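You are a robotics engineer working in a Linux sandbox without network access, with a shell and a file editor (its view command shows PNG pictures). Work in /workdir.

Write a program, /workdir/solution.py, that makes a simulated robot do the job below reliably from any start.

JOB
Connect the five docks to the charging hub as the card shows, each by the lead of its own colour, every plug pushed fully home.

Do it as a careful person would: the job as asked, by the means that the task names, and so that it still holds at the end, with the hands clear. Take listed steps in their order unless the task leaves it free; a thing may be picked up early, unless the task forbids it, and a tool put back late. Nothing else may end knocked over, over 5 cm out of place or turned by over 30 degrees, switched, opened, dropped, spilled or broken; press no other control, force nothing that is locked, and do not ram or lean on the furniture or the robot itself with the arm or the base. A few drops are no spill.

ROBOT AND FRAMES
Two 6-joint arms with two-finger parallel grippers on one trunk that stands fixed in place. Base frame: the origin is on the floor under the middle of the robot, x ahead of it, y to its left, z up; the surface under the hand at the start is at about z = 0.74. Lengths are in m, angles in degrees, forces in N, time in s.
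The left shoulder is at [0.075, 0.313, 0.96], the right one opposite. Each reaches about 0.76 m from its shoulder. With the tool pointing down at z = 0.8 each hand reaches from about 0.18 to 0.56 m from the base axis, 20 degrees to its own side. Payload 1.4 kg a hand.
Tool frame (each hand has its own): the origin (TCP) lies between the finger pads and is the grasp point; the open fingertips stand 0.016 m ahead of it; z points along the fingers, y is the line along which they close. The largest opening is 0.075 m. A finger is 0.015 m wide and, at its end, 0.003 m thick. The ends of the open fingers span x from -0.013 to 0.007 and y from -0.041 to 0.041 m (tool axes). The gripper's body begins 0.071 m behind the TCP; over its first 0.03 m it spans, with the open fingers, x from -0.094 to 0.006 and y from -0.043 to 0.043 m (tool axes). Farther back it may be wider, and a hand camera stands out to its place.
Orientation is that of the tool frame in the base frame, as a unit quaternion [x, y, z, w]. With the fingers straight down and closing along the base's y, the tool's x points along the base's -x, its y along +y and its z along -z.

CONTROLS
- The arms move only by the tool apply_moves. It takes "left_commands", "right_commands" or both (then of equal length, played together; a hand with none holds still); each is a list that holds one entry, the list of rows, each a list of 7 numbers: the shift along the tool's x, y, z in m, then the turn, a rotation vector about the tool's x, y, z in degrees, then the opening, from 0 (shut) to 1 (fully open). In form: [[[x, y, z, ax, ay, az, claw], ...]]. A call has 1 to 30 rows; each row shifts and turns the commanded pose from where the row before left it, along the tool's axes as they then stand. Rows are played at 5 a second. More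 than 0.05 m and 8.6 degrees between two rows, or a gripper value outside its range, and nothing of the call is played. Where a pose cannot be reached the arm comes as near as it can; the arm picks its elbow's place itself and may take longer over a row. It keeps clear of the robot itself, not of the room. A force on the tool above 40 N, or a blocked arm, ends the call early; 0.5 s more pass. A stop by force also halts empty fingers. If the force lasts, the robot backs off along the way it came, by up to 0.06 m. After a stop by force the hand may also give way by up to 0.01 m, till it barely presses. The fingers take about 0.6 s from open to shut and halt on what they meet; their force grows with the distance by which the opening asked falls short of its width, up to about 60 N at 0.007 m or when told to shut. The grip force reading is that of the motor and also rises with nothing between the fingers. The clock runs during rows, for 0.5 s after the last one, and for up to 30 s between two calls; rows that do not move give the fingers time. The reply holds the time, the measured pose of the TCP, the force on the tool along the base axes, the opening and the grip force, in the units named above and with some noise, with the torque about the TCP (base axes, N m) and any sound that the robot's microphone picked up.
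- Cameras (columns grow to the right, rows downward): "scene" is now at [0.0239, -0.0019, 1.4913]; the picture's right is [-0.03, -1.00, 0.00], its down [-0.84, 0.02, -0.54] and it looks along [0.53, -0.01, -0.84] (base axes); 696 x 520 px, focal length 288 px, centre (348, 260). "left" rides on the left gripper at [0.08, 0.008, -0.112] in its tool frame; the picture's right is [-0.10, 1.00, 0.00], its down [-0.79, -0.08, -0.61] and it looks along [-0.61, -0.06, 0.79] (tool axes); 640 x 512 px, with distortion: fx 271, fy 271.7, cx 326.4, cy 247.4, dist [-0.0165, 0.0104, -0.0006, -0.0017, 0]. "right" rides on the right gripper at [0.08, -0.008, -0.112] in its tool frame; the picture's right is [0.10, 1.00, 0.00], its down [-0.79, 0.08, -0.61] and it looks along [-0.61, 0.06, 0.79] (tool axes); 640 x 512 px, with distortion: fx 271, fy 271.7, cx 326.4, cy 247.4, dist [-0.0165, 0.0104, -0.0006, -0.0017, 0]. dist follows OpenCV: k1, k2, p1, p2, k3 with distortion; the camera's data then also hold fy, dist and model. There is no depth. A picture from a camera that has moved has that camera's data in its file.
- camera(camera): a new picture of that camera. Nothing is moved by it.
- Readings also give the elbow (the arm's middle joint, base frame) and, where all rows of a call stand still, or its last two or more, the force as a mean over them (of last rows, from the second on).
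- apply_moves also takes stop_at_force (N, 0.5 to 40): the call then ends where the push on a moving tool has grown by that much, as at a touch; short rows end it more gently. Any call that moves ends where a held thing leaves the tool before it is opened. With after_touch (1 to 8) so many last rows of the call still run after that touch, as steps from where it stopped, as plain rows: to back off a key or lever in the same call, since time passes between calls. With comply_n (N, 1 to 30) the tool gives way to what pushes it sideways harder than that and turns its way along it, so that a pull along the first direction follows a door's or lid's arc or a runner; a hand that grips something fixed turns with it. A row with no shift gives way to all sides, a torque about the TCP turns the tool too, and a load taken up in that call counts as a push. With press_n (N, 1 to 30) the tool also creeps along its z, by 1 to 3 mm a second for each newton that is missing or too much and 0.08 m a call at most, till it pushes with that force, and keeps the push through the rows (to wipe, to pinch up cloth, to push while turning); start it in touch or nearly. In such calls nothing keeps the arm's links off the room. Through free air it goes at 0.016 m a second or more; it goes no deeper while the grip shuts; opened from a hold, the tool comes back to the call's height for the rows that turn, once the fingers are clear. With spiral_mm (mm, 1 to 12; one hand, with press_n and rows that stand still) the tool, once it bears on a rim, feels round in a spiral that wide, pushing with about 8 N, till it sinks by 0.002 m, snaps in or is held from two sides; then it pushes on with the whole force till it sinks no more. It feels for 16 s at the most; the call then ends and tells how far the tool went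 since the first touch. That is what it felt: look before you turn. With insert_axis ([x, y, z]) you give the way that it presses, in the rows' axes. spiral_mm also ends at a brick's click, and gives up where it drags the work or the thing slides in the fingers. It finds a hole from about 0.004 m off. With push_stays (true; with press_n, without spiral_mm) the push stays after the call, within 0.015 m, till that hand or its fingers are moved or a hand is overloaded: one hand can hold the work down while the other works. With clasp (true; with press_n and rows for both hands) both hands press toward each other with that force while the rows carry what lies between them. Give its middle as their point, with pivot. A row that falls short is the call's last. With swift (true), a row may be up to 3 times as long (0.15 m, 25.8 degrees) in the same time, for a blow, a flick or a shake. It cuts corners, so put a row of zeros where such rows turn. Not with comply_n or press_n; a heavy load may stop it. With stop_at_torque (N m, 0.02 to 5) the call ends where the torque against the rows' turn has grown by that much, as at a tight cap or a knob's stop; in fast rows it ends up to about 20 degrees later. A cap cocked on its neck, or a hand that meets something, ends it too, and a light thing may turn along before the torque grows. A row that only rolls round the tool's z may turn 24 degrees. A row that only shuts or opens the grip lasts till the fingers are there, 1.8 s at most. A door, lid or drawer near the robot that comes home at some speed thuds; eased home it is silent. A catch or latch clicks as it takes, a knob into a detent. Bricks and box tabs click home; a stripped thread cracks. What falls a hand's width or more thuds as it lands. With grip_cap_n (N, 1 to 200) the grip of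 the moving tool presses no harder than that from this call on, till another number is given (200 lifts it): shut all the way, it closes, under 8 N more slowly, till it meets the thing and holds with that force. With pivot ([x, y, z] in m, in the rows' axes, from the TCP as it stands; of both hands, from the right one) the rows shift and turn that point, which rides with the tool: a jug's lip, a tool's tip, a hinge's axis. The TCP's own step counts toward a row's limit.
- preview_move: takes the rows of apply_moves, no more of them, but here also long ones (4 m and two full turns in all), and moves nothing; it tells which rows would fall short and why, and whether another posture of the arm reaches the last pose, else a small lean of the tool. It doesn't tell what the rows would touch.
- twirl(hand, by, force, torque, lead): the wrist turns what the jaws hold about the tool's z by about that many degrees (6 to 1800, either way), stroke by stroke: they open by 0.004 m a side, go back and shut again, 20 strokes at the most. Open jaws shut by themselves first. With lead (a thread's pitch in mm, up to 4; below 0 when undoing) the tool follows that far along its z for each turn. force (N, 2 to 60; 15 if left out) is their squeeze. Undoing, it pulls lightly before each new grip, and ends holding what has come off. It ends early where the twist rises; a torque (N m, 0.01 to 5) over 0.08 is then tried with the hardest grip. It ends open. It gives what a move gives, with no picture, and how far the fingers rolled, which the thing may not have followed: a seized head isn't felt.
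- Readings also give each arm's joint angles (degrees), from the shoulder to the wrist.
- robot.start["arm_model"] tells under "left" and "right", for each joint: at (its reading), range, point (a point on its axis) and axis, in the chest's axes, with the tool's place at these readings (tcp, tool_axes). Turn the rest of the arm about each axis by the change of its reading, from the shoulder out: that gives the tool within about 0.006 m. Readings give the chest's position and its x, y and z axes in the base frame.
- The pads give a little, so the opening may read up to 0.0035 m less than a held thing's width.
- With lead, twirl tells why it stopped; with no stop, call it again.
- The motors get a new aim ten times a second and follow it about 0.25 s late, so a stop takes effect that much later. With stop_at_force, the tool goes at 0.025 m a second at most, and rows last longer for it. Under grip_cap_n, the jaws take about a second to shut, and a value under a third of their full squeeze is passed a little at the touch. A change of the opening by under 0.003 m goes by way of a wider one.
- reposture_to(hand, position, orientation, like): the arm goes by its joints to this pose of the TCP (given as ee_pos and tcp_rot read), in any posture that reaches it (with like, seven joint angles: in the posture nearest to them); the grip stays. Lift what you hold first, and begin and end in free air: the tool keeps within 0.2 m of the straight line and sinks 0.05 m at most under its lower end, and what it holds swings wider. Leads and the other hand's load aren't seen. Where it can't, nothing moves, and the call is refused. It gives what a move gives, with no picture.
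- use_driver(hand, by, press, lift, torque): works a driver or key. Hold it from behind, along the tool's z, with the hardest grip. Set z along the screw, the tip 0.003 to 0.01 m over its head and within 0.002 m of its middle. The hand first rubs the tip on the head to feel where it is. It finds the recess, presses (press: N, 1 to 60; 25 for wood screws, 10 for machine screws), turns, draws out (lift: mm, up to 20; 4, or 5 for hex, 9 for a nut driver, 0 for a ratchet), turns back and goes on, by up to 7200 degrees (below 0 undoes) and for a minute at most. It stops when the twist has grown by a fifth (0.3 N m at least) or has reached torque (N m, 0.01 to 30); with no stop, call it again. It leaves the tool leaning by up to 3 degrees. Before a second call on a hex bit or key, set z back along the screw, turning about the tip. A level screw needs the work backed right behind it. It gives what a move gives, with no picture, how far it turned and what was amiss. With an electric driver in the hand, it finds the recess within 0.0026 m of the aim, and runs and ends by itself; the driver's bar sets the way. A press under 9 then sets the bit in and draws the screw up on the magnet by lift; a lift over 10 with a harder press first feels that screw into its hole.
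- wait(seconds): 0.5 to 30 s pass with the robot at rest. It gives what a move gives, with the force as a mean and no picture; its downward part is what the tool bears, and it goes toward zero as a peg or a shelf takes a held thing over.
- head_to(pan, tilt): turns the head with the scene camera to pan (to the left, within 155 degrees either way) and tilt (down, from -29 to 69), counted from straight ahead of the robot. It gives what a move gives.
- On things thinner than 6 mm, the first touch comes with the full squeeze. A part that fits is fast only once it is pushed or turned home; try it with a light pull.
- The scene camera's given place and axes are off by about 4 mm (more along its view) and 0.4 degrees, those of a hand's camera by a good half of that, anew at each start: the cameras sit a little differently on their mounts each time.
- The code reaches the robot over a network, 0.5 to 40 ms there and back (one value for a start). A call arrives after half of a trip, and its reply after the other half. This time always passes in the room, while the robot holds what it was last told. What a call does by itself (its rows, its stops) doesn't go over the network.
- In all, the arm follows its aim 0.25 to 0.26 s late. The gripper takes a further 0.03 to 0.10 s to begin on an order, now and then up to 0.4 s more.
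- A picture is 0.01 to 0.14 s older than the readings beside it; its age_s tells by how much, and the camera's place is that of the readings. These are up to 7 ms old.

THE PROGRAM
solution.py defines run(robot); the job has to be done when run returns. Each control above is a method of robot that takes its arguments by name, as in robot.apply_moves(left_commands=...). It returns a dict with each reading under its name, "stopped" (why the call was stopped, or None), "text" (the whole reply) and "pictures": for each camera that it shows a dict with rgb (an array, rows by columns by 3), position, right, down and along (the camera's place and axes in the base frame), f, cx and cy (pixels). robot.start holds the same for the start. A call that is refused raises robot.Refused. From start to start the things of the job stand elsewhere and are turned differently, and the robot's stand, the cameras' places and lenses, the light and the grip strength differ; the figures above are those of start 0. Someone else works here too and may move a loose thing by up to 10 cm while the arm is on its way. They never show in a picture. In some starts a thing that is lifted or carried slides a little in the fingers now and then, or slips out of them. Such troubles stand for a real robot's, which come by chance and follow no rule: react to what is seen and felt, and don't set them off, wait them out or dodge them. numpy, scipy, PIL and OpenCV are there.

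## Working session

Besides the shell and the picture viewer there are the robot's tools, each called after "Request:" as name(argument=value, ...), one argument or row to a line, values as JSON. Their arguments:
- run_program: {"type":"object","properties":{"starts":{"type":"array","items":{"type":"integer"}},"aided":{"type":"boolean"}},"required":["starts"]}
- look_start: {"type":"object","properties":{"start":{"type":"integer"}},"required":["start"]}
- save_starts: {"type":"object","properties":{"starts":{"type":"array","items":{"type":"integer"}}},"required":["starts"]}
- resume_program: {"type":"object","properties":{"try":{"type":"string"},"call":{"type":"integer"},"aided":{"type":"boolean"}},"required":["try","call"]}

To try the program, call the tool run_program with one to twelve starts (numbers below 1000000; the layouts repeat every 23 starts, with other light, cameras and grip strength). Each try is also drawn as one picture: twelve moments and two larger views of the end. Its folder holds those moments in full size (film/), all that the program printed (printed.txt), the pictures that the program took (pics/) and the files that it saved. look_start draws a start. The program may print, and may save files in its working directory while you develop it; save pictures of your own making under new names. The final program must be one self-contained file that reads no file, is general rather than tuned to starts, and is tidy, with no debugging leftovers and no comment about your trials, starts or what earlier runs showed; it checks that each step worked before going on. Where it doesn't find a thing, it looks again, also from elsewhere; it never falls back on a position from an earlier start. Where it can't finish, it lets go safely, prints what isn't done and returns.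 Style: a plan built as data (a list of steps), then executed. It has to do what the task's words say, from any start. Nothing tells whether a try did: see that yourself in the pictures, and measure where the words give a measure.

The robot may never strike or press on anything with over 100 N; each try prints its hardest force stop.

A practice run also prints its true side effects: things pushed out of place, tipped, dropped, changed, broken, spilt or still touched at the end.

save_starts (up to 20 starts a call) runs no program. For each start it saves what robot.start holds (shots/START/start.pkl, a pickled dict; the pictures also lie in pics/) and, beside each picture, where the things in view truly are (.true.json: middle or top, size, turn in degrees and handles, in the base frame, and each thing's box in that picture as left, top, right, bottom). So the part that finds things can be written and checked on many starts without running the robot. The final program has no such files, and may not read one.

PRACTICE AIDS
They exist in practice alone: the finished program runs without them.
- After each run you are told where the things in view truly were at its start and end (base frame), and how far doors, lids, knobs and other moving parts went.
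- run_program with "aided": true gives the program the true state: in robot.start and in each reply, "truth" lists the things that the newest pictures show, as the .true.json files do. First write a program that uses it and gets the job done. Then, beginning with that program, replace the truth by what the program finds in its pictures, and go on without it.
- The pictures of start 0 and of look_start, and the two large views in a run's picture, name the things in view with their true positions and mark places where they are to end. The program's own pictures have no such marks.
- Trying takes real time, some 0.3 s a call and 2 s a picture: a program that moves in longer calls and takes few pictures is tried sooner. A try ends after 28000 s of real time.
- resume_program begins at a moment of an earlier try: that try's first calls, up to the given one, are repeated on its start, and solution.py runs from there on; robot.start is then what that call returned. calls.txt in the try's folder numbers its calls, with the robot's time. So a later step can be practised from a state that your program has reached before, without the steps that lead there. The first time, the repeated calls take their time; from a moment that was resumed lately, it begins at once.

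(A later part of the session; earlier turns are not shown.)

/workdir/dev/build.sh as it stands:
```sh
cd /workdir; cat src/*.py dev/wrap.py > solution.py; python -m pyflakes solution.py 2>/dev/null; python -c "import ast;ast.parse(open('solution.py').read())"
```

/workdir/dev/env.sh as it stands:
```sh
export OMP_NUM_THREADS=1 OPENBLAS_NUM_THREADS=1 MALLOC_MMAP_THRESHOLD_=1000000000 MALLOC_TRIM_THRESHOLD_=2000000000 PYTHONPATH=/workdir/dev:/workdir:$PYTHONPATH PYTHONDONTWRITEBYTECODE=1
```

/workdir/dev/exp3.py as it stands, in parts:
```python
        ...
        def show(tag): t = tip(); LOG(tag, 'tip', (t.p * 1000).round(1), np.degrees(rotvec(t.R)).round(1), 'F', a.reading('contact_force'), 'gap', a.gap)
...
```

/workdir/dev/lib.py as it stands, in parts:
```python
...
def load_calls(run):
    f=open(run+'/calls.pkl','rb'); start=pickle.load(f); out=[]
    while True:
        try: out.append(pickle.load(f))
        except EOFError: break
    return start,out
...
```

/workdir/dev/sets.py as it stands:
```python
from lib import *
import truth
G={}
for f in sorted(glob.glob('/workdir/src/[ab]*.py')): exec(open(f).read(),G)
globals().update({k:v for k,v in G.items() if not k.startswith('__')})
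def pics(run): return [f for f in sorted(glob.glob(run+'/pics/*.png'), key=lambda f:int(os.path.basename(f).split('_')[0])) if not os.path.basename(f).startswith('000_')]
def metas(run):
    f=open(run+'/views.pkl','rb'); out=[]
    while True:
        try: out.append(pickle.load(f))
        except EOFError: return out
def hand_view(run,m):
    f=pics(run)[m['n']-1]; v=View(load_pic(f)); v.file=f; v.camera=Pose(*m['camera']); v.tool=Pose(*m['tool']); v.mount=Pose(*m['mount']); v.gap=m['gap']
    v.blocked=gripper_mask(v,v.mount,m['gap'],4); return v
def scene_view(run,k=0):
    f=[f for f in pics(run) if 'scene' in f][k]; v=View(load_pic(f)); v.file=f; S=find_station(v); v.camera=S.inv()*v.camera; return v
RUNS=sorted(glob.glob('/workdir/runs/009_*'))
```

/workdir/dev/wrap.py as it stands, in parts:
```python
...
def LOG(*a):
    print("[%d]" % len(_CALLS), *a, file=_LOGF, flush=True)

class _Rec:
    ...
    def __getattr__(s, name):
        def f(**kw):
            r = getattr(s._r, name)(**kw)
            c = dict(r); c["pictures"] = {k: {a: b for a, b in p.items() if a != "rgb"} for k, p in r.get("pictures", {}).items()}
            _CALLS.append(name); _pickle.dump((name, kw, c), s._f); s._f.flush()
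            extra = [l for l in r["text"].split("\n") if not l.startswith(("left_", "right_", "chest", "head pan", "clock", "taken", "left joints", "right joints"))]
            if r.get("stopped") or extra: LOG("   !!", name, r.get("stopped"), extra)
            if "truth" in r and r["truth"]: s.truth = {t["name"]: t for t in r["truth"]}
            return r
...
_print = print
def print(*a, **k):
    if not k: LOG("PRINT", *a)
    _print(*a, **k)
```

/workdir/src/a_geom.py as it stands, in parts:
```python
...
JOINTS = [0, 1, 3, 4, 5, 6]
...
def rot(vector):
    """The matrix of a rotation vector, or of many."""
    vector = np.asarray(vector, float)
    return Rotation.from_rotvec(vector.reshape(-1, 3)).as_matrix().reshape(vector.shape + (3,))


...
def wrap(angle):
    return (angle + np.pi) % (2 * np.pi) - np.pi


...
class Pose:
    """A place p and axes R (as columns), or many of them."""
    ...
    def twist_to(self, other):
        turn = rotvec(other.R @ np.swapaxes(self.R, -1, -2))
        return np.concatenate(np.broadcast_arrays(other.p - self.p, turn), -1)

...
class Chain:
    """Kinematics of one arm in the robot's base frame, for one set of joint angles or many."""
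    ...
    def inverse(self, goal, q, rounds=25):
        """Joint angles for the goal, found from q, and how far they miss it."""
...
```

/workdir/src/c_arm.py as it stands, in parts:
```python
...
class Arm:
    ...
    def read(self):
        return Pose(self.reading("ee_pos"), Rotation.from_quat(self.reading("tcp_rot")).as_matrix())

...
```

Request:
run_program(
  starts=[104,99,92,102],
)

```text
start 104: the program ran to its end; ended at 957 s after 490 calls; force stops 0; side effects: none; picture: runs/010_start104/film.png
truly, at the start (base frame, m): blue charging lead middle [0.505, 0.371, 0.743]; blue hub plug middle [0.454, 0.272, 0.746], turned 174.0 degrees; blue dock plug middle [0.538, 0.265, 0.746], turned 176.0 degrees; red charging lead middle [0.552, 0.376, 0.742]; red hub plug middle [0.5, 0.277, 0.746], turned 174.0 degrees; red dock plug middle [0.583, 0.27, 0.746], turned 174.0 degrees; yellow charging lead middle [0.361, 0.286, 0.742]; yellow hub plug middle [0.345, 0.175, 0.746], turned -166.0 degrees; yellow dock plug middle [0.427, 0.195, 0.746], turned -166.0 degrees; green charging lead middle [0.377, -0.509, 0.742]; green hub plug middle [0.372, -0.397, 0.746], turned -20.0 degrees; green dock plug middle [0.451, -0.425, 0.746], turned -20.0 degrees; orange charging lead middle [0.587, -0.533, 0.742]; orange hub plug middle [0.553, -0.426, 0.746], turned -4.0 degrees; orange dock plug middle [0.636, -0.433, 0.746], turned -4.0 degrees; cordless pepper mill middle [0.559, 0.102, 0.862], turned -90.0 degrees
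truly, at the end (base frame, m): blue charging lead middle [0.409, 0.078, 0.762]; blue hub plug middle [0.47, -0.088, 0.77], turned 89.0 degrees; blue dock plug middle [0.469, 0.182, 0.77], turned 91.0 degrees; red charging lead middle [0.391, -0.094, 0.776]; red hub plug middle [0.47, -0.056, 0.771], turned -91.0 degrees; red dock plug middle [0.443, 0.058, 0.752], turned -158.0 degrees; yellow charging lead middle [0.375, -0.072, 0.758]; yellow hub plug middle [0.47, -0.152, 0.77], turned 89.0 degrees; yellow dock plug middle [0.471, 0.022, 0.77], turned -90.0 degrees; green charging lead middle [0.409, -0.195, 0.761]; green hub plug middle [0.468, -0.185, 0.769], turned -86.0 degrees; green dock plug middle [0.47, -0.342, 0.77], turned -92.0 degrees; orange charging lead middle [0.39, -0.193, 0.757]; orange hub plug middle [0.47, -0.121, 0.77], turned -87.0 degrees; orange dock plug middle [0.469, -0.261, 0.77], turned -94.0 degrees; cordless wine opener middle [0.559, -0.342, 0.875], turned -90.0 degrees
yellow hub plug: the fingers landed on something
yellow hub plug: the right arm does not reach [-0.14  0.29  0.26]
yellow hub plug: the right arm does not reach [-0.14  0.29  0.26]
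yellow hub plug: the right arm does not reach [-0.14  0.29  0.26]
yellow hub plug: the right arm does not reach [-0.14  0.29  0.26]
yellow hub plug: the right arm does not reach [-0.14  0.29  0.26]
green hub plug: it is not seen in the fingers
green hub plug: it sits badly in the fingers
blue dock plug: it sits badly in the fingers
blue dock plug: it sits badly in the fingers
blue hub plug: the left arm does not reach [-0.14  0.03  0.17]
red dock plug: it sits badly in the fingers
orange dock plug: the fingers missed the cable
orange dock plug: the fingers missed the cable
orange dock plug: it sits badly in the fingers
seated 10

start 99: the program ran to its end; ended at 2013 s after 1081 calls; force stops 0; side effects: none; picture: runs/010_start99/film.png
truly, at the start (base frame, m): blue charging lead middle [0.429, 0.458, 0.742]; blue hub plug middle [0.447, 0.347, 0.746], turned -149.0 degrees; blue dock plug middle [0.518, 0.391, 0.746], turned -149.0 degrees; red charging lead middle [0.616, 0.41, 0.742]; red hub plug middle [0.56, 0.313, 0.746], turned 172.0 degrees; red dock plug middle [0.643, 0.303, 0.746], turned 172.0 degrees; yellow charging lead middle [0.327, 0.327, 0.742]; yellow hub plug middle [0.313, 0.216, 0.746], turned -165.0 degrees; yellow dock plug middle [0.394, 0.237, 0.746], turned -165.0 degrees; green charging lead middle [0.413, -0.435, 0.743]; green hub plug middle [0.343, -0.315, 0.746], turned 24.0 degrees; green dock plug middle [0.42, -0.281, 0.746], turned 24.0 degrees; orange charging lead middle [0.511, -0.494, 0.742]; orange hub plug middle [0.461, -0.393, 0.746], turned 5.0 degrees; orange dock plug middle [0.545, -0.388, 0.746], turned 5.0 degrees; cordless flashlight middle [0.559, -0.212, 0.854], turned -90.0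 degrees
truly, at the end (base frame, m): blue charging lead middle [0.392, 0.076, 0.755]; blue hub plug middle [0.47, -0.037, 0.77], turned -93.0 degrees; blue dock plug middle [0.469, 0.231, 0.77], turned -87.0 degrees; red charging lead middle [0.313, 0.235, 0.746]; red hub plug middle [0.454, 0.173, 0.747], turned -88.0 degrees; red dock plug middle [0.391, 0.159, 0.75], turned 83.0 degrees; yellow charging lead middle [0.298, 0.079, 0.62]; yellow hub plug middle [0.267, 0.073, 0.325], turned -162.0 degrees; yellow dock plug middle [0.47, 0.073, 0.77], turned -92.0 degrees; green charging lead middle [0.326, -0.234, 0.746]; green hub plug middle [0.47, -0.134, 0.77], turned -88.0 degrees; green dock plug middle [0.47, -0.292, 0.77], turned -90.0 degrees; orange charging lead middle [0.341, -0.12, 0.754]; orange hub plug middle [0.47, -0.07, 0.771], turned 91.0 degrees; orange dock plug middle [0.469, -0.212, 0.77], turned 89.0 degrees; cordless wine opener middle [0.559, -0.292, 0.875], turned -90.0 degrees
yellow hub plug: the fingers landed on something
yellow hub plug: the fingers landed on something
yellow hub plug: the fingers landed on something
yellow hub plug: no grip on it was found
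yellow hub plug: the fingers landed on something
green dock plug: it sits badly in the fingers
blue dock plug: it sits badly in the fingers
blue dock plug: it sits badly in the fingers
blue dock plug: it sits badly in the fingers
blue dock plug: it sits badly in the fingers
blue dock plug: it is not seen in the fingers
blue hub plug: the left arm does not reach [-0.11  0.03  0.17]
orange dock plug: the right arm does not reach [-0.14 -0.33  0.27]
orange dock plug: the right arm does not reach [-0.14 -0.33  0.27]
orange dock plug: the right arm does not reach [-0.14 -0.33  0.27]
orange dock plug: the right arm does not reach [-0.14 -0.33  0.27]
orange dock plug: the right arm does not reach [-0.14 -0.33  0.27]
orange dock plug: the right arm does not reach [-0.14 -0.33  0.27]
orange hub plug: the right arm does not reach [-0.14 -0.34  0.27]
orange hub plug: the right arm does not reach [-0.14 -0.34  0.27]
orange hub plug: the right arm does not reach [-0.14 -0.34  0.27]
orange hub plug: the right arm does not reach [-0.14 -0.34  0.27]
orange hub plug: the right arm does not reach [-0.14 -0.34  0.27]
orange hub plug: the right arm does not reach [-0.14 -0.34  0.27]
red dock plug: the fingers missed the cable
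red dock plug: the fingers missed the cable
red dock plug: the fingers missed the cable
red dock plug: no grip on it was found
red dock plug: the fingers missed the cable
red dock plug: no grip on it was found
yellow hub plug: the fingers landed on something
yellow hub plug: the fingers landed on something
yellow hub plug: the fingers missed the cable
yellow hub plug: no grip on it was found
orange dock plug: it sits badly in the fingers
red dock plug: the fingers missed the cable
red dock plug: it sits badly in the fingers
red dock plug: it sits badly in the fingers
red dock plug: it is not seen in the fingers
red dock plug: it did not go into its socket
red dock plug: it is not seen in the fingers
seated 8

start 92: the program ran to its end; ended at 1959 s after 672 calls; force stops 0; side effects: porch salt mill tipped; porch salt mill was pushed out of place; picture: runs/010_start92/film.png
truly, at the start (base frame, m): blue charging lead middle [0.569, 0.474, 0.742]; blue hub plug middle [0.534, 0.368, 0.746], turned -176.0 degrees; blue dock plug middle [0.618, 0.374, 0.746], turned -176.0 degrees; red charging lead middle [0.706, 0.411, 0.742]; red hub plug middle [0.686, 0.301, 0.746], turned -168.0 degrees; red dock plug middle [0.768, 0.32, 0.746], turned -168.0 degrees; yellow charging lead middle [0.383, 0.367, 0.742]; yellow hub plug middle [0.337, 0.265, 0.746], turned 178.0 degrees; yellow dock plug middle [0.421, 0.261, 0.746], turned 178.0 degrees; green charging lead middle [0.426, -0.399, 0.742]; green hub plug middle [0.343, -0.323, 0.746], turned 25.0 degrees; green dock plug middle [0.419, -0.287, 0.746], turned 25.0 degrees; orange charging lead middle [0.597, -0.426, 0.742]; orange hub plug middle [0.536, -0.332, 0.746], turned 11.0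 degrees; orange dock plug middle [0.618, -0.316, 0.746], turned 11.0 degrees; cordless salt mill middle [0.559, 0.282, 0.862], turned -90.0 degrees
truly, at the end (base frame, m): blue charging lead middle [0.39, 0.135, 0.76]; blue hub plug middle [0.47, 0.012, 0.77], turned -91.0 degrees; blue dock plug middle [0.469, 0.281, 0.77], turned -87.0 degrees; red charging lead middle [0.703, 0.411, 0.742]; red hub plug middle [0.706, 0.306, 0.746], turned -153.0 degrees; red dock plug middle [0.768, 0.32, 0.746], turned -168.0 degrees; yellow charging lead middle [0.367, 0.044, 0.748]; yellow hub plug middle [0.47, -0.052, 0.771], turned -90.0 degrees; yellow dock plug middle [0.471, 0.122, 0.77], turned -90.0 degrees; green charging lead middle [0.371, -0.16, 0.749]; green hub plug middle [0.47, -0.084, 0.77], turned -89.0 degrees; green dock plug middle [0.471, -0.242, 0.77], turned -90.0 degrees; orange charging lead middle [0.37, -0.121, 0.751]; orange hub plug middle [0.47, -0.02, 0.77], turned -90.0 degrees; orange dock plug middle [0.469, -0.162, 0.77], turned -89.0 degrees; cordless pepper mill middle [0.559, 0.202, 0.862], turned -90.0 degrees
orange dock plug: no grip on it was found
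orange dock plug: the fingers missed the cable
orange dock plug: the fingers missed the cable
orange dock plug: the fingers missed the cable
orange dock plug: no grip on it was found
orange dock plug: the fingers missed the cable
red dock plug: the fingers missed the cable
red dock plug: no grip on it was found
red dock plug: the fingers missed the cable
red dock plug: the fingers closed to 0.0 mm, which is not its width
red dock plug: the fingers missed the cable
red dock plug: the fingers missed the cable
red hub plug: the fingers missed the cable
red hub plug: the fingers missed the cable
red hub plug: the fingers landed on something
red hub plug: the fingers landed on something
red hub plug: the fingers missed the cable
red hub plug: no grip on it was found
blue dock plug: it sits badly in the fingers
red dock plug: the fingers missed the cable
red dock plug: the fingers missed the cable
red dock plug: the fingers missed the cable
red dock plug: the fingers missed the cable
red dock plug: no grip on it was found
red dock plug: the fingers missed the cable
red hub plug: the fingers missed the cable
red hub plug: the fingers landed on something
red hub plug: the fingers missed the cable
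red hub plug: no grip on it was found
red hub plug: no grip on it was found
red hub plug: no grip on it was found
seated 8

start 102: the program ran to its end; ended at 1619 s after 641 calls; force stops 1, the hardest at 40 N; side effects: none; picture: runs/010_start102/film.png
truly, at the start (base frame, m): blue charging lead middle [0.434, 0.321, 0.744]; blue hub plug middle [0.363, 0.21, 0.746], turned -174.0 degrees; blue dock plug middle [0.446, 0.22, 0.746], turned -174.0 degrees; red charging lead middle [0.699, 0.454, 0.742]; red hub plug middle [0.642, 0.357, 0.746], turned 172.0 degrees; red dock plug middle [0.726, 0.346, 0.746], turned 172.0 degrees; yellow charging lead middle [0.38, 0.403, 0.742]; yellow hub plug middle [0.357, 0.293, 0.746], turned -170.0 degrees; yellow dock plug middle [0.44, 0.308, 0.746], turned -170.0 degrees; green charging lead middle [0.483, -0.504, 0.742]; green hub plug middle [0.39, -0.441, 0.746], turned 34.0 degrees; green dock plug middle [0.46, -0.394, 0.746], turned 34.0 degrees; orange charging lead middle [0.601, -0.487, 0.742]; orange hub plug middle [0.522, -0.408, 0.746], turned 23.0 degrees; orange dock plug middle [0.599, -0.376, 0.746], turned 23.0 degrees; cordless flashlight middle [0.559, -0.212, 0.854], turned -90.0 degrees
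truly, at the end (base frame, m): blue charging lead middle [0.356, 0.146, 0.75]; blue hub plug middle [0.47, -0.038, 0.77], turned -92.0 degrees; blue dock plug middle [0.469, 0.232, 0.77], turned -90.0 degrees; red charging lead middle [0.699, 0.454, 0.742]; red hub plug middle [0.642, 0.357, 0.746], turned 172.0 degrees; red dock plug middle [0.726, 0.346, 0.746], turned 172.0 degrees; yellow charging lead middle [0.378, 0.024, 0.748]; yellow hub plug middle [0.47, -0.102, 0.771], turned -90.0 degrees; yellow dock plug middle [0.471, 0.072, 0.77], turned -92.0 degrees; green charging lead middle [0.363, -0.195, 0.749]; green hub plug middle [0.47, -0.134, 0.771], turned -88.0 degrees; green dock plug middle [0.47, -0.292, 0.77], turned -90.0 degrees; orange charging lead middle [0.364, -0.123, 0.752]; orange hub plug middle [0.47, -0.07, 0.771], turned -90.0 degrees; orange dock plug middle [0.469, -0.212, 0.77], turned -90.0 degrees; cordless wine opener middle [0.559, -0.292, 0.875], turned -90.0 degrees
yellow dock plug: it sits badly in the fingers
yellow hub plug: it sits badly in the fingers
blue dock plug: it is not seen in the fingers
blue hub plug: it slipped from the fingers
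red dock plug: the fingers missed the cable
red dock plug: the fingers missed the cable
red dock plug: the fingers landed on something
red dock plug: the fingers landed on something
red dock plug: no grip on it was found
red dock plug: the fingers landed on something
red hub plug: the fingers missed the cable
red hub plug: no grip on it was found
red hub plug: the fingers missed the cable
red hub plug: the fingers missed the cable
red hub plug: the fingers missed the cable
red hub plug: the fingers missed the cable
red dock plug: the fingers missed the cable
red dock plug: the fingers missed the cable
red dock plug: the fingers missed the cable
red dock plug: the fingers missed the cable
red dock plug: the fingers missed the cable
red dock plug: the fingers missed the cable
red hub plug: the fingers missed the cable
red hub plug: the fingers missed the cable
red hub plug: the fingers missed the cable
red hub plug: the fingers missed the cable
red hub plug: no grip on it was found
red hub plug: the fingers missed the cable
seated 8
```

```bash
cd /workdir; . dev/env.sh; grep -v "fix \|!! apply_moves None \['heard" runs/010_start104/log.txt | cut -c1-170 | sed -n 1,75p
```

```text
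[9] seen oh95(72,-310,z6,a86) od91(154,-316,z6,a85)
[11] seen oh95(72,-310,z6,a86) od91(154,-316,z6,a85) gh83(-109,-281,z6,a69) gdS58(-33,-310,z9,a75)
[17] seen bd93(57,387,z5,a-94) rh93(20,401,z5,a-96) rd90(102,393,z5,a-96) oh95(72,-310,z6,a86) od91(154,-316,z6,a85) gh83(-109,-281,z6,a69) gdS58(-33,-310,z9,a75)
[19] seen bh91(-26,397,z6,a-96) bd93(57,387,z5,a-94) rh69(20,403,z5,a-94) rd90(102,393,z5,a-96) yd90(-54,320,z6,a-76) yh89(-136,299,z5,a-75) oh95(72,-310,z6,a86) od91(154
[21] hover insert yd94(-54,320,z6,a-76) yh93(-135,300,z6,a-77)
[21] hold yellow dock insert left cost 0.1 [-0.0572  0.3323  0.0184] tilt 30 heading -76 []
[23] took gap 13.0 [ 0.6191 -0.5807  0.2101]
[25] held fit 0.77 [ 3.1823 -0.3125 -0.9778] [-0.1153 -1.3917 -0.6173] front 4.7 rear z -3.4
[28] held fit 0.81 [ 3.1326 -0.0721 -1.7627] [-0.089  -0.6718 -0.0475] front 1.7 rear z -1.4
[30] front [ 1.8573  1.8847 -0.7621]
[31] front [ 0.3833  0.8157 -0.3315]
[33]    push 3 [7.9705 1.1509 2.088 ] 
[34]    push 6 [9.2095 1.8458 3.0843] 
[35]    push 9 [10.9777  2.5263  2.8494] 
[36]    push 12 [11.6803  2.6223  3.0273] 
[37]    push 15 [12.8822  2.7176  3.2797] 
[38]    !! apply_moves stopped in row 3 (left hand): the arm was blocked; the commanded pose is now the measured one ['stops so far: 1', 'stopped in row 3 (left hand): th
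[39]    !! reposture_to None ['stops so far: 1']
[39]    push 18 [ 6.889  -0.2212  1.5705] 
[40]    !! apply_moves stopped in row 7 (left hand): the arm was blocked; the commanded pose is now the measured one ['heard: snap', 'stops so far: 2', 'stopped in row 7 
[41]    !! reposture_to None ['stops so far: 2']
[41]    push 21 [15.8804 -0.5966 -2.5356] heard: snap 
[42]    !! apply_moves None ['stops so far: 2']
[43]    !! apply_moves None ['stops so far: 2']
[43]    ease [13.7826 -2.8317 -2.6146] heard: snap 
[44]    !! apply_moves None ['stops so far: 2']
[45]    !! apply_moves None ['stops so far: 2']
[46]    !! apply_moves None ['stops so far: 2']
[47]    !! apply_moves None ['stops so far: 2']
[48] SEATED yellow dock bd80(57,387,z6,a-96) bh77(-26,396,z6,a-95) rd77(102,392,z6,a-96) rh75(19,401,z6,a-96) yh84(-144,281,z6,a-37) oh95(72,-310,z6,a86) od91(154,-316,z6
[49]    !! apply_moves None ['stops so far: 2']
[50] hover insert yh81(-141,280,z5,a-37)
[50] hold yellow hub insert left cost 0.4 [-0.1518  0.2882  0.0178] tilt 40 heading -37 []
[51]    !! apply_moves None ['stops so far: 2']
[51]    again [ 2.6509 -2.1762 -1.2412]
[52]    !! apply_moves None ['stops so far: 2']
[52] PRINT yellow hub plug: the fingers landed on something
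[53]    !! apply_moves None ['stops so far: 2']
[54]    !! apply_moves None ['stops so far: 2']
[55]    !! apply_moves None ['stops so far: 2']
[56] hover insert yh84(-129,286,z5,a-7)
[57]    !! apply_moves None ['stops so far: 2']
[57] PRINT yellow hub plug: the right arm does not reach [-0.14  0.29  0.26]
[57] PRINT yellow hub plug: the right arm does not reach [-0.14  0.29  0.26]
[57] PRINT yellow hub plug: the right arm does not reach [-0.14  0.29  0.26]
[57] PRINT yellow hub plug: the right arm does not reach [-0.14  0.29  0.26]
[57] PRINT yellow hub plug: the right arm does not reach [-0.14  0.29  0.26]
[58]    !! apply_moves None ['stops so far: 2']
[59] hover shift gh97(-109,-280,z6,a70) gd89(-30,-308,z5,a71)
[60]    !! apply_moves None ['stops so far: 2']
[61] hover insert gh89(-110,-280,z6,a70) gd88(-30,-308,z6,a71)
[61] hold green dock insert right cost 0.1 [-0.034  -0.3199  0.0184] tilt 30 heading 71 []
[62]    !! apply_moves None ['stops so far: 2']
[62]    again [-0.3842 -4.3803 -0.0815]
[63]    !! apply_moves None ['stops so far: 2']
[64]    !! apply_moves None ['stops so far: 2']
[64] took gap 12.8 [2.429  0.9035 0.68  ]
[65]    !! apply_moves None ['stops so far: 2']
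[66] held fit 0.74 [ 2.8877  0.3714 -0.4712] [-0.096  -0.4127  0.1447] front 5.9 rear z -3.3
[67]    !! apply_moves None ['stops so far: 2']
[68]    !! apply_moves None ['stops so far: 2']
[69] held fit 0.71 [ 0.3276  0.158  -0.1439] [ 0.0417 -0.2079  0.4124] front 5.6 rear z -3.1
[70]    !! apply_moves None ['stops so far: 2']
[71] front [ 0.6647  1.0169 -0.1913]
[72]    !! apply_moves None ['stops so far: 2']
[73]    !! apply_moves None ['stops so far: 2']
[73]    push 3 [ 8.0649  0.8023 -0.5931] 
[74]    !! apply_moves None ['stops so far: 2']
[74]    push 6 [10.7346  1.1359  0.1742] 
[75]    !! apply_moves None ['stops so far: 2']
[75]    push 9 [12.1321  1.5355  0.5152] 
[76]    !! apply_moves stopped in row 3 (right hand): the arm was blocked; the commanded pose is now the measured one ['heard: snap', 'stops so far: 3', 'stopped in row 3
[77]    !! reposture_to None ['stops so far: 3']
[77]    push 12 [13.651  -0.0406 -1.088 ] heard: snap 
[78]    !! apply_moves None ['stops so far: 3']
```

```bash
cd /workdir; . dev/env.sh; python - <<'E'
s=open('dev/wrap.py').read()
s=s.replace('"left joints", "right joints"))]','"left joints", "right joints", "stops so far", "heard", "stopped in"))]')
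s=s.replace('''LOG("   !!", name, r.get("stopped"), extra)''','''LOG("   !!", name, (r.get("stopped") or "")[:70], [e[:110] for e in extra])
            for l in r["text"].split("\\n"):
                if l.startswith("heard") and "snap" not in l: LOG("   ", l)''')
s=s.replace('''    if not k: LOG("PRINT", *a)
    _print(*a, **k)''','''    if not k: LOG("PRINT", *a)
    if k or not str(a[0]).split(":")[0].endswith("plug"): _print(*a, **k)''')
open('dev/wrap.py','w').write(s)
E
cat > dev/pushes.py <<'E'
import sys,re,numpy as np
def nums(l): return [float(x) for x in re.findall(r'-?\d+\.?\d*',l[l.index('[',2):l.index(']',l.index('[',2))])]
for r in sys.argv[1:]:
    print(r); cur=''; what=''
    for l in open(r+'/log.txt'):
        w=l.split()
        if len(w)<2: continue
        if w[1]=='hold': what=f'{w[2][0]}{w[3][0]} {w[5][0]} t{l.split("tilt ")[1].split()[0]}'
        if w[1]=='held': held=f'f{w[3]} fr{l.split("front ")[1].split()[0]} rz{w[-1]}'
        if w[1]=='front': fr='(%.1f,%.1f)'%tuple(nums(l)[1:]); cur=''
        if 'blocked' in l: cur+=' B'
        if w[1]=='push': n=nums(l); cur+=f' {w[2]}:{n[0]:.0f}'+(f'({n[1]:.0f},{n[2]:.0f})' if max(abs(n[1]),abs(n[2]))>3.5 else '')+('S' if 'snap' in l else '')
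        if w[1]=='ease': n=nums(l); print(' ',w[0],what,held,fr,cur,f'| {n[0]:.0f},{n[1]:.0f},{n[2]:.0f}','POP' if 'pop' in l else '')
        elif 'pop' in l: print('  pop at',w[0])
E
python dev/pushes.py runs/010_*
```

```text
runs/010_start102
  [52] yd l t30 f0.90 fr1.3 rz-4.6 (-0.2,0.0)  3:7 6:9 9:11 12:16S | 12,-1,-0 
  [85] yh l t25 f0.38 fr0.3 rz-6.5 (-0.4,1.0)  3:-2 6:-1 9:1 12:3 15:4 B 18:-3 B 21:-3 | -2,-0,2 
  [104] yh l t25 f0.39 fr1.9 rz-8.4 (0.6,0.5)  3:-4 6:-2 9:-1 12:0 15:2 18:3 B 21:-6 B | -5,-1,-3 
  [133] yh r t25 f0.81 fr5.6 rz-3.5 (-1.1,0.1)  3:5 6:7 9:10 12:14S | 10,0,0 
  [178] bd l t30 f0.73 fr5.4 rz-2.4 (0.1,0.8)  3:4 6:6 9:8 B 12:6 B 15:6 B 18:9S | 9,-1,-1 
  [212] bh l t25 f0.63 fr-0.7 rz-3.7 (0.2,0.0)  3:5 6:7 9:10 12:15S | 10,-0,0 
  [250] gd r t30 f0.72 fr2.6 rz-0.1 (-0.3,0.2)  3:7 6:10 9:12 B 12:10 B 15:14S | 14,1,-1 
  [284] gh r t25 f0.67 fr5.4 rz-3.6 (0.2,-0.3)  3:5 6:7 9:9 12:14S | 10,1,1 
  [326] od r t30 f0.74 fr1.3 rz0.8 (-0.2,0.1)  3:5 6:7 9:9 B 12:7 B 15:10S | 9,3,-1 
  [349] oh r t25 f0.76 fr5.2 rz-2.8 (-0.4,0.6)  3:4 6:7 9:9 12:14S | 10,1,1 
runs/010_start104
  [43] yd l t30 f0.81 fr1.7 rz-1.4 (0.8,-0.3)  3:8 6:9 9:11 12:12 15:13 B 18:7 B 21:16S | 14,-3,-3 
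  [79] gd r t30 f0.71 fr5.6 rz-3.1 (1.0,-0.2)  3:8 6:11 9:12 B 12:14S | 13,-1,-1 
  [135] gh r t40 f0.66 fr4.0 rz-0.4 (0.2,0.5)  3:4 6:7 9:8 12:11 B 15:8 B 18:8 B 21:8 | 8,1,0 
  [150] gh r t40 f0.67 fr4.5 rz-0.5 (-1.2,0.2)  3:4 6:6 9:8 12:10 15:12 B 18:8S | 7,1,0 
  [214] bd l t30 f0.71 fr9.0 rz-2.1 (0.7,-0.7)  3:3 6:4 9:7 12:11S | 8,-1,-0 
  [237] bh l t25 f0.79 fr7.3 rz-0.3 (4.7,-8.8)  3:6(-6,10) | 5,-2,2 
  [249] bh l t25 f0.78 fr7.2 rz-0.1 (4.1,-6.5)  3:6(-6,9) | 6,-4,3 
  [269] bh l t25 f0.80 fr7.6 rz-0.6 (4.2,-7.1)  3:5(-3,5) 6:6(-1,5) 9:8(-1,6) 12:9(-1,6) 15:10(0,6) 18:11(1,6) B 21:4(-3,4) B | 5,0,1 
  [288] bh l t25 f0.79 fr7.6 rz-1.0 (0.0,-3.7)  3:4 6:6 9:7 12:8(4,2) 15:9(5,2) 18:10(5,2) B 21:12S | 10,-3,-2 
  [335] rd l t30 f0.84 fr2.3 rz1.0 (-0.3,-0.8)  3:5 6:7 9:8 12:8 B 15:4 B 18:4 B 21:10S | 9,-3,-0 
  [360] rh l t25 f0.83 fr5.4 rz-2.5 (-0.1,-0.6)  3:6 6:9 9:11 12:13 15:17S | 11,-2,1 
  [431] od r t30 f0.65 fr2.0 rz-5.2 (0.7,1.8)  3:5 6:7 9:9 B 12:7 B 15:9S | 9,2,1 
  [456] oh r t25 f0.73 fr7.5 rz-1.7 (-0.1,-0.1)  3:6 6:8 9:10 B 12:11S | 10,1,1 
  [482] yh r t35 f0.66 fr5.2 rz-2.0 (-1.1,1.2)  3:1 6:4 9:7 12:12S | 8,-0,0 
  pop at [485]
runs/010_start92
  [38] yd l t30 f0.76 fr4.5 rz-5.3 (0.3,-0.8)  3:4 6:7 9:9 12:14S | 11,-0,1 
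  [62] yh l t20 f0.73 fr-0.5 rz-1.7 (0.4,0.3)  3:5 6:9 9:11 12:16S | 11,-2,2 
  [90] gd r t30 f0.55 fr2.3 rz-2.9 (-0.0,0.3)  3:5 6:9 9:12 12:13 B 15:13S | 13,2,-0 
  [124] gh r t25 f0.77 fr5.8 rz-3.8 (-0.4,-0.8)  3:5 6:8 9:9 12:15S | 10,1,-1 
  [222] oh r t30 f0.86 fr2.8 rz-2.0 (0.2,0.1)  3:6 6:8 9:10 12:12 15:16S | 11,2,-0 
  [430] bd l t30 f0.65 fr1.7 rz-2.3 (0.2,1.3)  3:3 6:5 9:7 B 12:7S | 7,-1,-0 
  [455] bh l t35 f0.89 fr2.5 rz-4.1 (1.0,0.3)  3:6 6:9 9:11 12:16S | 11,-2,0 
  [484] od r t35 f0.71 fr6.3 rz1.0 (-0.2,-0.6)  3:3 6:6 9:10S | 7,1,0 
runs/010_start99
  [39] yd l t30 f0.81 fr5.3 rz-4.6 (0.1,-0.2)  3:5 6:8 9:9 12:15S | 11,-1,-0 
  [258] gd r t30 f0.46 fr-0.9 rz-2.9 (0.4,-0.3)  3:6 6:11 9:13 B 12:11 B 15:12 B 18:14S | 14,0,-0 
  [284] gh r t20 f0.51 fr3.9 rz-6.9 (-0.1,-0.3)  3:1 6:4 9:7 12:12S | 8,-0,0 
  [369] bd l t30 f0.65 fr-0.7 rz-6.7 (-1.0,0.7)  3:0 6:1 9:2 12:3 15:4 B 18:-1 B 21:-2(-1,6) | -1,-3,-4 
  [405] bd l t30 f0.73 fr7.0 rz-2.3 (3.9,-0.4)  3:3(-5,1) 6:5(-5,2) 9:6(-5,2) 12:7(-5,2) B 15:3(-6,1) B 18:3(-6,1) B 21:3(-5,4) | 3,-5,-2 
  [426] bd l t30 f0.73 fr5.3 rz-1.2 (3.5,0.8)  3:5(-4,1) 6:7(-4,1) 9:8(-4,1) 12:9(-4,1) B 15:4(-5,0) B 18:4(-4,0) B 21:4(-4,3) | 5,-4,-4 
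  [447] bd l t30 f0.77 fr6.1 rz-1.7 (1.7,-1.4)  3:4 6:5 9:7 12:8 B 15:3(-4,-0) B 18:3 B 21:3 | 4,-0,1 
  [467] bd l t30 f0.76 fr6.7 rz-2.1 (2.1,0.1)  3:4 6:5 9:7 B 12:6 B 15:6 B 18:9S | 9,-1,-1 
  [496] bh l t25 f0.80 fr4.9 rz-1.6 (2.0,1.3)  3:5 6:9 9:11 B 12:8 B 15:12S | 10,-1,0 
  [603] rh l t25 f0.80 fr2.8 rz0.3 (1.1,-2.8)  3:5 6:8 9:10 12:12 B 15:11S | 11,0,1 
  [819] od r t30 f0.69 fr3.1 rz-1.7 (-1.5,-0.3)  3:5 6:6 9:7 12:8 B 15:10S | 9,1,-0 
  [846] oh r t25 f0.80 fr4.6 rz-0.1 (0.0,1.1)  3:5 6:8 9:11 B 12:9 B 15:12S | 11,2,0 
  pop at [868]
  [947] rd l t30 f0.69 fr6.5 rz-0.9 (0.6,1.0)  3:4 6:5 9:6 12:7 B 15:3 B 18:2 B 21:2 | 2,-1,-1 
  [967] rd l t30 f0.62 fr7.6 rz-1.6 (-1.1,3.9)  3:2 6:3 9:4 12:6 15:7 B 18:2(1,-4) B 21:1(2,4) | 2,1,-5 
  [985] rd l t30 f0.64 fr7.1 rz-1.4 (-0.1,0.1)  3:3 6:4 9:5 12:6 B 15:2 B 18:1 B 21:1 | 2,1,-1 
  [1003] rd l t30 f0.68 fr4.3 rz0.3 (0.3,-1.0)  3:5 6:7 9:8 12:9 15:9 B 18:4 B 21:4 | 5,-1,-2 
  [1022] rd l t30 f0.71 fr4.5 rz0.3 (-0.2,-1.0)  3:6 6:7 9:8 12:9 B 15:4 B 18:5 B 21:5 | 4,-1,-3 
  [1042] rd l t30 f0.73 fr4.5 rz0.2 (0.9,0.5)  3:5 6:7 9:8 12:9 B 15:4 B 18:4 B 21:4(-0,5) | 4,0,1 
  [1072] rd l t40 f0.64 fr10.4 rz-5.9 (0.4,-0.7)  3:1 6:2 9:3 12:4 15:5 B 18:-0 B 21:-0(0,4) | -0,2,-1 
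```

```bash
cd /workdir; . dev/env.sh; cat > dev/aims.py <<'E'
from sets import *
def aims(run):
    start,calls=load_calls(run)
    rd=lambda r,s: Pose(r[s+'_ee_pos'],Rotation.from_quat(r[s+'_tcp_rot']).as_matrix())
    aim={s:rd(start,s) for s in('left','right')}; last=start; out=[]
    for i,(n,kw,r) in enumerate(calls):
        if n=='apply_moves':
            s='left' if 'left_commands' in kw else 'right'; rows=kw[s+'_commands'][0]
            for w in rows: aim[s]=aim[s]*Pose(w[:3],rot(np.radians(w[3:6])))
            out.append((i+1,s,len(rows),aim[s],rd(last,s),rd(r,s),r))
        if n=='reposture_to': aim[kw['hand']]=Pose(kw['position'],Rotation.from_quat(kw['orientation']).as_matrix())
        if 'left_ee_pos' in r: last=r
    return out
if __name__=='__main__':
    import sys
    for i,s,n,a,b,c,r in aims(sys.argv[1]):
        if int(sys.argv[2])<=i<=int(sys.argv[3]):
            t=c.twist_to(a); print(i,s[0],n,'at',c.p.round(4),'aim-at',(t[:3]*1000).round(0),np.degrees(t[3:]).round(1),'F',r[s+'_contact_force'],'q',np.round(r[s+'_joint angles']).astype(int)[JOINTS],'gap %.1f'%(r[s+'_finger_gap']*1000),(r['stopped'] or '')[:50])
E
python - <<'E'
from aims import *
B=[];N=[]
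for run in sorted(glob.glob('runs/010_*')):
    for i,s,n,a,b,c,r in aims(run):
        t=b.twist_to(a); t2=c.twist_to(a)
        if r['stopped'] and 'blocked' in r['stopped']: B.append((np.linalg.norm(t[:3])*1000,np.degrees(np.linalg.norm(t[3:])),n,int(r['stopped'].split('row ')[1].split()[0])))
        elif not r['stopped']: N.append((np.linalg.norm(t2[:3])*1000,np.degrees(np.linalg.norm(t2[3:])),n))
B=np.array(B);N=np.array(N)
print('blocked (offset from pose before call)'); print(B[B[:,0].argsort()][:14].round(0).tolist())
print('not blocked, end offsets'); print(N[N[:,0].argsort()][-14:].round(0).tolist())
E
python dev/aims.py runs/010_start104 32 41;  python dev/aims.py runs/010_start104 49 55
```

```text
blocked (offset from pose before call)
[[90.0, 19.0, 5.0, 5.0], [91.0, 19.0, 5.0, 5.0], [97.0, 20.0, 3.0, 3.0], [102.0, 21.0, 3.0, 3.0], [107.0, 22.0, 3.0, 3.0], [110.0, 22.0, 3.0, 3.0], [110.0, 21.0, 3.0, 3.0], [111.0, 22.0, 3.0, 3.0], [112.0, 21.0, 3.0, 3.0], [112.0, 21.0, 3.0, 3.0], [113.0, 22.0, 3.0, 3.0], [113.0, 24.0, 3.0, 3.0], [115.0, 25.0, 5.0, 5.0], [116.0, 22.0, 3.0, 3.0]]
not blocked, end offsets
[[114.0, 22.0, 3.0], [116.0, 23.0, 3.0], [116.0, 23.0, 3.0], [118.0, 25.0, 3.0], [125.0, 24.0, 3.0], [127.0, 25.0, 3.0], [130.0, 25.0, 3.0], [130.0, 27.0, 3.0], [131.0, 26.0, 3.0], [131.0, 26.0, 3.0], [134.0, 26.0, 3.0], [138.0, 26.0, 3.0], [235.0, 14.0, 30.0], [244.0, 30.0, 30.0]]
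32 l 5 at [0.4386 0.0157 0.7905] aim-at [ 1.  1. -5.] [ 0.6  0.6 -0.2] F [-1.5, 1.5, -0.2] q [ 40  41  96  19 108  37] gap 13.0 
33 l 3 at [0.4441 0.0172 0.7924] aim-at [24. -4.  6.] [-0.9 -4.3  1.4] F [-5.8, 1.9, -0.5] q [ 40  41  95  19 109  36] gap 13.0 
34 l 3 at [0.4454 0.0179 0.7933] aim-at [42. -6. 15.] [-2.8 -7.8  2.6] F [-9.2, 2.0, 1.2] q [ 40  42  94  20 108  36] gap 13.0 
35 l 3 at [0.4472 0.0186 0.7931] aim-at [ 66. -12.  32.] [ -5.4 -13.5   4.5] F [-11.7, 2.9, 2.1] q [ 39  42  93  20 108  35] gap 13.0 
36 l 3 at [0.4479 0.0187 0.7933] aim-at [ 82. -15.  48.] [ -7.2 -17.9   6.7] F [-14.7, 2.3, 1.6] q [ 39  42  93  20 108  36] gap 13.0 
37 l 3 at [0.4491 0.0188 0.7936] aim-at [ 98. -16.  64.] [ -8.7 -21.7   7.9] F [-18.2, 2.8, 1.6] q [ 39  42  93  20 108  36] gap 13.0 
38 l 3 at [0.4453 0.0165 0.7926] aim-at [117. -13.  82.] [-10.3 -26.6  10.3] F [-1.1, -0.9, -1.0] q [ 40  42  93  21 108  36] gap 13.0 stopped in row 3 (left hand): the arm was blocked;
40 l 7 at [0.453  0.016  0.7884] aim-at [120.   1.  97.] [ -8.4 -28.3  13.1] F [-1.0, -0.5, 0.6] q [ 39  42  95  16 108  36] gap 13.0 stopped in row 7 (left hand): the arm was blocked;
49 l 20 at [0.3215 0.1659 0.7964] aim-at [-3.  2. -5.] [-0.   0.3 -0.6] F [-0.1, -1.0, 1.5] q [ 25   4 159 -24  83 -10] gap 31.1 
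51 l 6 at [0.3207 0.1655 0.7627] aim-at [-1.  2. -4.] [ 0.1  0.2 -0.4] F [-0.9, -0.3, 1.4] q [ 24  16 160 -38  82 -10] gap 31.1 
52 l 7 at [0.3293 0.1623 0.7725] aim-at [ -9.   7. -14.] [ 1.5  2.8 -0.3] F [-8.9, 3.9, 19.4] q [ 24  15 161 -40  82 -10] gap 30.8 
53 l 3 at [0.3299 0.1601 0.7746] aim-at [ 1.  1. -1.] [-0.1 -0.1  0.5] F [-1.4, 0.6, 2.5] q [ 25  15 161 -40  82 -10] gap 30.9 
54 l 5 at [0.3328 0.159  0.8114] aim-at [ 5. -3.  7.] [-0.5 -0.5  0. ] F [-0.2, 0.2, -2.5] q [ 24   2 159 -27  82 -10] gap 31.1 
55 l 5 at [0.3228 0.1652 0.7949] aim-at [-2.  2. -2.] [ 0.2  0.3 -0.1] F [-0.2, -0.3, 1.2] q [ 24   5 159 -26  82 -11] gap 31.1 
```

```bash
cd /workdir; . dev/env.sh; python - <<'E'
from aims import *
rows=[]
for run in sorted(glob.glob('runs/010_*')):
    st=load_calls(run)[0]; ch={s:Chain(st['arm_model'][s],Pose(st['chest position'],np.array(st['chest axes']).T)) for s in('left','right')}
    lastq={}
    for i,s,n,a,b,c,r in aims(run):
        q=np.radians(r[s+'_joint angles'])[JOINTS]; bl=bool(r['stopped'] and 'blocked' in r['stopped'])
        t=(b if bl else c).twist_to(a)
        if np.linalg.norm(t[:3])>0.06 and n<9:
            qq=lastq[s] if bl else q; qa=ch[s].inverse(a,qq)[0]
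            rows.append((bl,np.linalg.norm(t[:3])*1000,np.degrees(np.linalg.norm(t[3:])),*np.degrees(qa-qq),n,int(r['stopped'].split('row ')[1].split()[0]) if bl else 0,np.linalg.norm(c.p-b.p)*1000,r[s+'_contact_force'][0],'snap' in r['text'],r['clock']))
        lastq[s]=q
R=np.array(rows,float); np.set_printoptions(precision=0)
print(len(R)); 
for lo,hi in((60,80),(80,90),(90,100),(100,110),(110,120),(120,130),(130,200)):
    k=(R[:,1]>=lo)&(R[:,1]<hi); print(lo,hi,k.sum(),R[k,0].sum(),'mean F unblocked',R[k&(R[:,0]==0),12].mean() if (k&(R[:,0]==0)).any() else '')
k=(R[:,1]>88)&(R[:,1]<125); S=R[k]; print(S[np.argsort(S[:,1])][::3,:14])
E
```

```text
199
60 80 36 0.0 mean F unblocked -10.958333333333334
80 90 36 1.0 mean F unblocked -12.422857142857143
90 100 21 2.0 mean F unblocked -12.668421052631578
100 110 25 2.0 mean F unblocked -15.104347826086958
110 120 18 10.0 mean F unblocked -16.775000000000002
120 130 6 4.0 mean F unblocked -18.450000000000003
130 200 56 50.0 mean F unblocked -20.533333333333335
[[  0.  89.  18.  -1.  -0.  -3. -14.   5.   0.   5.   0.   3. -12.   0.]
 [  1.  90.  19.  -3.  -3.   1. -12.   9.   2.   5.   5.   1.  -2.   0.]
 [  0.  90.  17.  -0.   0.  -5. -13.   0.   0.   3.   0.   1. -14.   0.]
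 [  0.  91.  18.  -3.   0.  -4. -13.   6.  -0.   3.   0.   1. -13.   0.]
 [  1.  91.  19.  -4.  -4.   3. -15.   9.   1.   5.   5.   8.  -0.   0.]
 [  0.  93.  17.   0.  -3.  -4. -11.   2.  -0.   5.   0.   3.  -7.   0.]
 [  0.  94.  18.  -2.  -0.  -4. -13.   5.  -1.   3.   0.   5. -15.   1.]
 [  0.  96.  19.  -1.   0.  -4. -14.   5.   0.   5.   0.   5. -15.   0.]
 [  1.  97.  20.  -3.  -3.  -1. -15.   7.  -1.   3.   3.   2.  -1.   0.]
 [  0. 100.  20.  -0.   1.  -4. -16.   2.  -0.   5.   0.   5. -17.   0.]
 [  0. 101.  20.  -1.   0.  -4. -16.   2.   0.   5.   0.   4. -16.   0.]
 [  1. 102.  21.  -3.  -2.  -2. -17.   5.  -1.   3.   3.   1.  -1.   0.]
 [  0. 102.  21.  -1.  -0.  -4. -16.   5.  -1.   3.   0.   5. -14.   1.]
 [  0. 104.  20.  -2.   0.  -5. -13.   5.  -0.   3.   0.   5. -15.   1.]
 [  0. 107.  21.  -2.   0.  -5. -16.   6.   0.   3.   0.   1. -15.   0.]
 [  0. 107.  21.  -1.  -1.  -5. -15.   4.  -0.   3.   0.   1. -14.   0.]
 [  0. 109.  23.  -5.  -1.   0. -18.  10.   0.   3.   0.   1. -19.   0.]
 [  0. 110.  21.  -0.  -0.  -5. -15.   1.   0.   3.   0.   2. -14.   0.]
 [  1. 110.  21.  -1.  -0.  -5. -16.   2.  -0.   3.   3.   1.  -2.   0.]
 [  0. 112.  22.  -5.   0.  -4. -14.  11.  -0.   3.   0.   1. -18.   0.]
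 [  1. 113.  22.  -1.  -0.  -5. -17.   1.  -1.   3.   3.   2.  -3.   0.]
 [  0. 114.  22.  -1.  -0.  -5. -17.   2.  -0.   3.   0.   1. -15.   0.]
 [  0. 116.  23.  -1.  -0.  -5. -18.   1.  -0.   3.   0.   1. -16.   0.]
 [  0. 118.  25.  -3.   0.  -4. -18.   8.   1.   3.   0.   1. -18.   0.]]
```

```bash
cd /workdir; . dev/env.sh; cat > dev/show.py <<'E'
# show.py scale cols crop run:call ... (nearest picture at or before the call; scene pics with s)
import sys,glob,os,cv2,numpy as np
sc,cols,crop=float(sys.argv[1]),int(sys.argv[2]),sys.argv[3]; ims=[]
for a in sys.argv[4:]:
    if ':' in a: r,a=a.split(':'); run=sorted(glob.glob(f'/workdir/runs/*_start{r}'))[-1] if '_' not in r else glob.glob(f'/workdir/runs/{r}*')[0]
    if a.startswith('f'): f=sorted(glob.glob(run+'/film/*.png'))[int(a[1:])]
    else:
        P=sorted((int(os.path.basename(f).split('_')[0]),f) for f in glob.glob(run+'/pics/*.png')); f=[f for n,f in P if n<=int(a)][-1]
    im=cv2.imread(f)
    if 'scene' not in f and 'film' not in f: im=im[::-1,::-1]
    if crop!='-': x0,y0,x1,y1=map(int,crop.split(',')); im=im[y0:y1,x0:x1]
    im=np.ascontiguousarray(cv2.resize(im,None,fx=sc,fy=sc,interpolation=cv2.INTER_CUBIC if sc>1 else cv2.INTER_AREA))
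    cv2.putText(im,run.split('start')[1]+':'+os.path.basename(f)[:-4],(3,14),0,0.5,(255,0,255),1); ims.append(im)
h=max(i.shape[0] for i in ims); w=max(i.shape[1] for i in ims)
ims=[cv2.copyMakeBorder(i,0,h-i.shape[0],0,w-i.shape[1],0) for i in ims]
while len(ims)%cols: ims.append(np.zeros_like(ims[0]))
cv2.imwrite('/workdir/dev/v.png',np.vstack([np.hstack(ims[i:i+cols]) for i in range(0,len(ims),cols)]))
E
grep -ho "stopped in row [0-9]*" runs/010_*/calls.txt | sort | uniq -c | head -3; python - <<'E'
from aims import *
print(sorted(set((n,int(r['stopped'].split('row ')[1].split()[0])) for run in glob.glob('runs/010_*') for i,s,n,a,b,c,r in aims(run) if r['stopped'] and 'blocked' in r['stopped'])))
E
python dev/show.py 0.9 4 130,150,530,512 104:50 230 478 490 99:395 935 975 1060 102:72 368 99:356 868
```

```text
[(3, 3), (5, 5), (6, 6), (7, 7)]
```

View /workdir/dev/v.png

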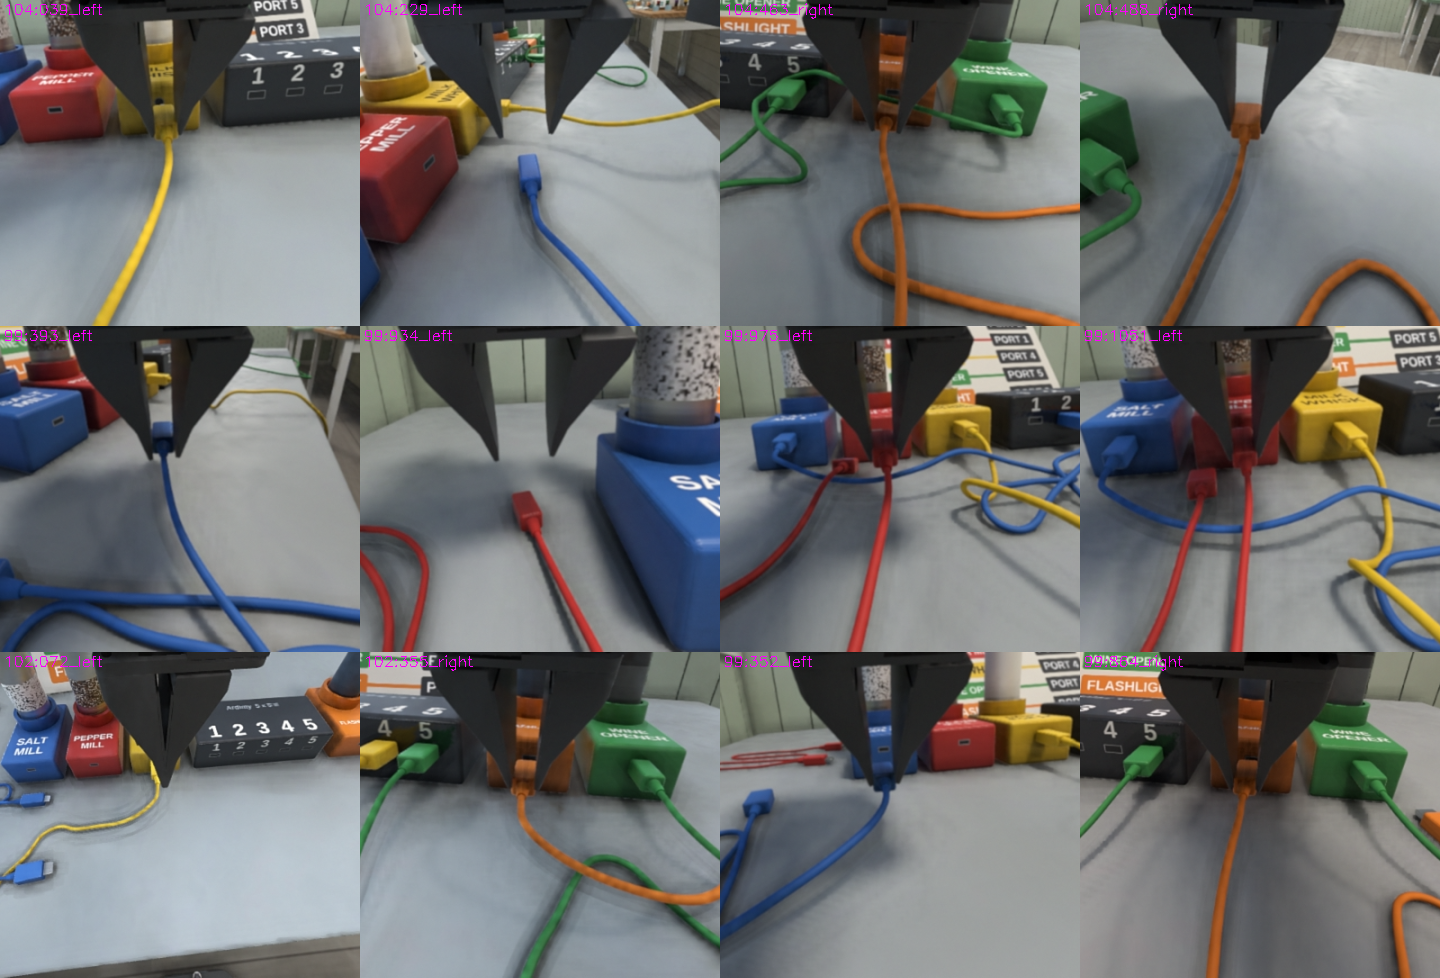

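```bash
cd /workdir; . dev/env.sh; python - <<'E'
s=open('dev/show.py').read()
s=s.replace('''P=sorted((int(os.path.basename(f).split('_')[0]),f) for f in glob.glob(run+'/pics/*.png')); f=[f for n,f in P if n<=int(a)][-1]''','''P=[f for n,f in sorted((int(os.path.basename(f).split('_')[0]),f) for f in glob.glob(run+'/pics/*.png')) if n]
        if run not in C: C[run]=[i+1 for i,c in enumerate(load_calls(run)[1]) if c[2].get('pictures')]
        k=max(i for i,n in enumerate(C[run]) if n<=int(a)); f=P[k]; a=str(C[run][k])''')
s=s.replace("import sys,glob","from lib import load_calls\nC={}\nimport sys,glob").replace("':'+os.path.basename(f)[:-4]","':'+a+' '+os.path.basename(f)[:-4].split('_')[1]")
open('dev/show.py','w').write(s)
E
python dev/show.py 0.9 4 130,150,530,512 104:50 230 475 490 99:395 935 975 1060 102:72 368 99:356 868
```

```text
(no output)
```

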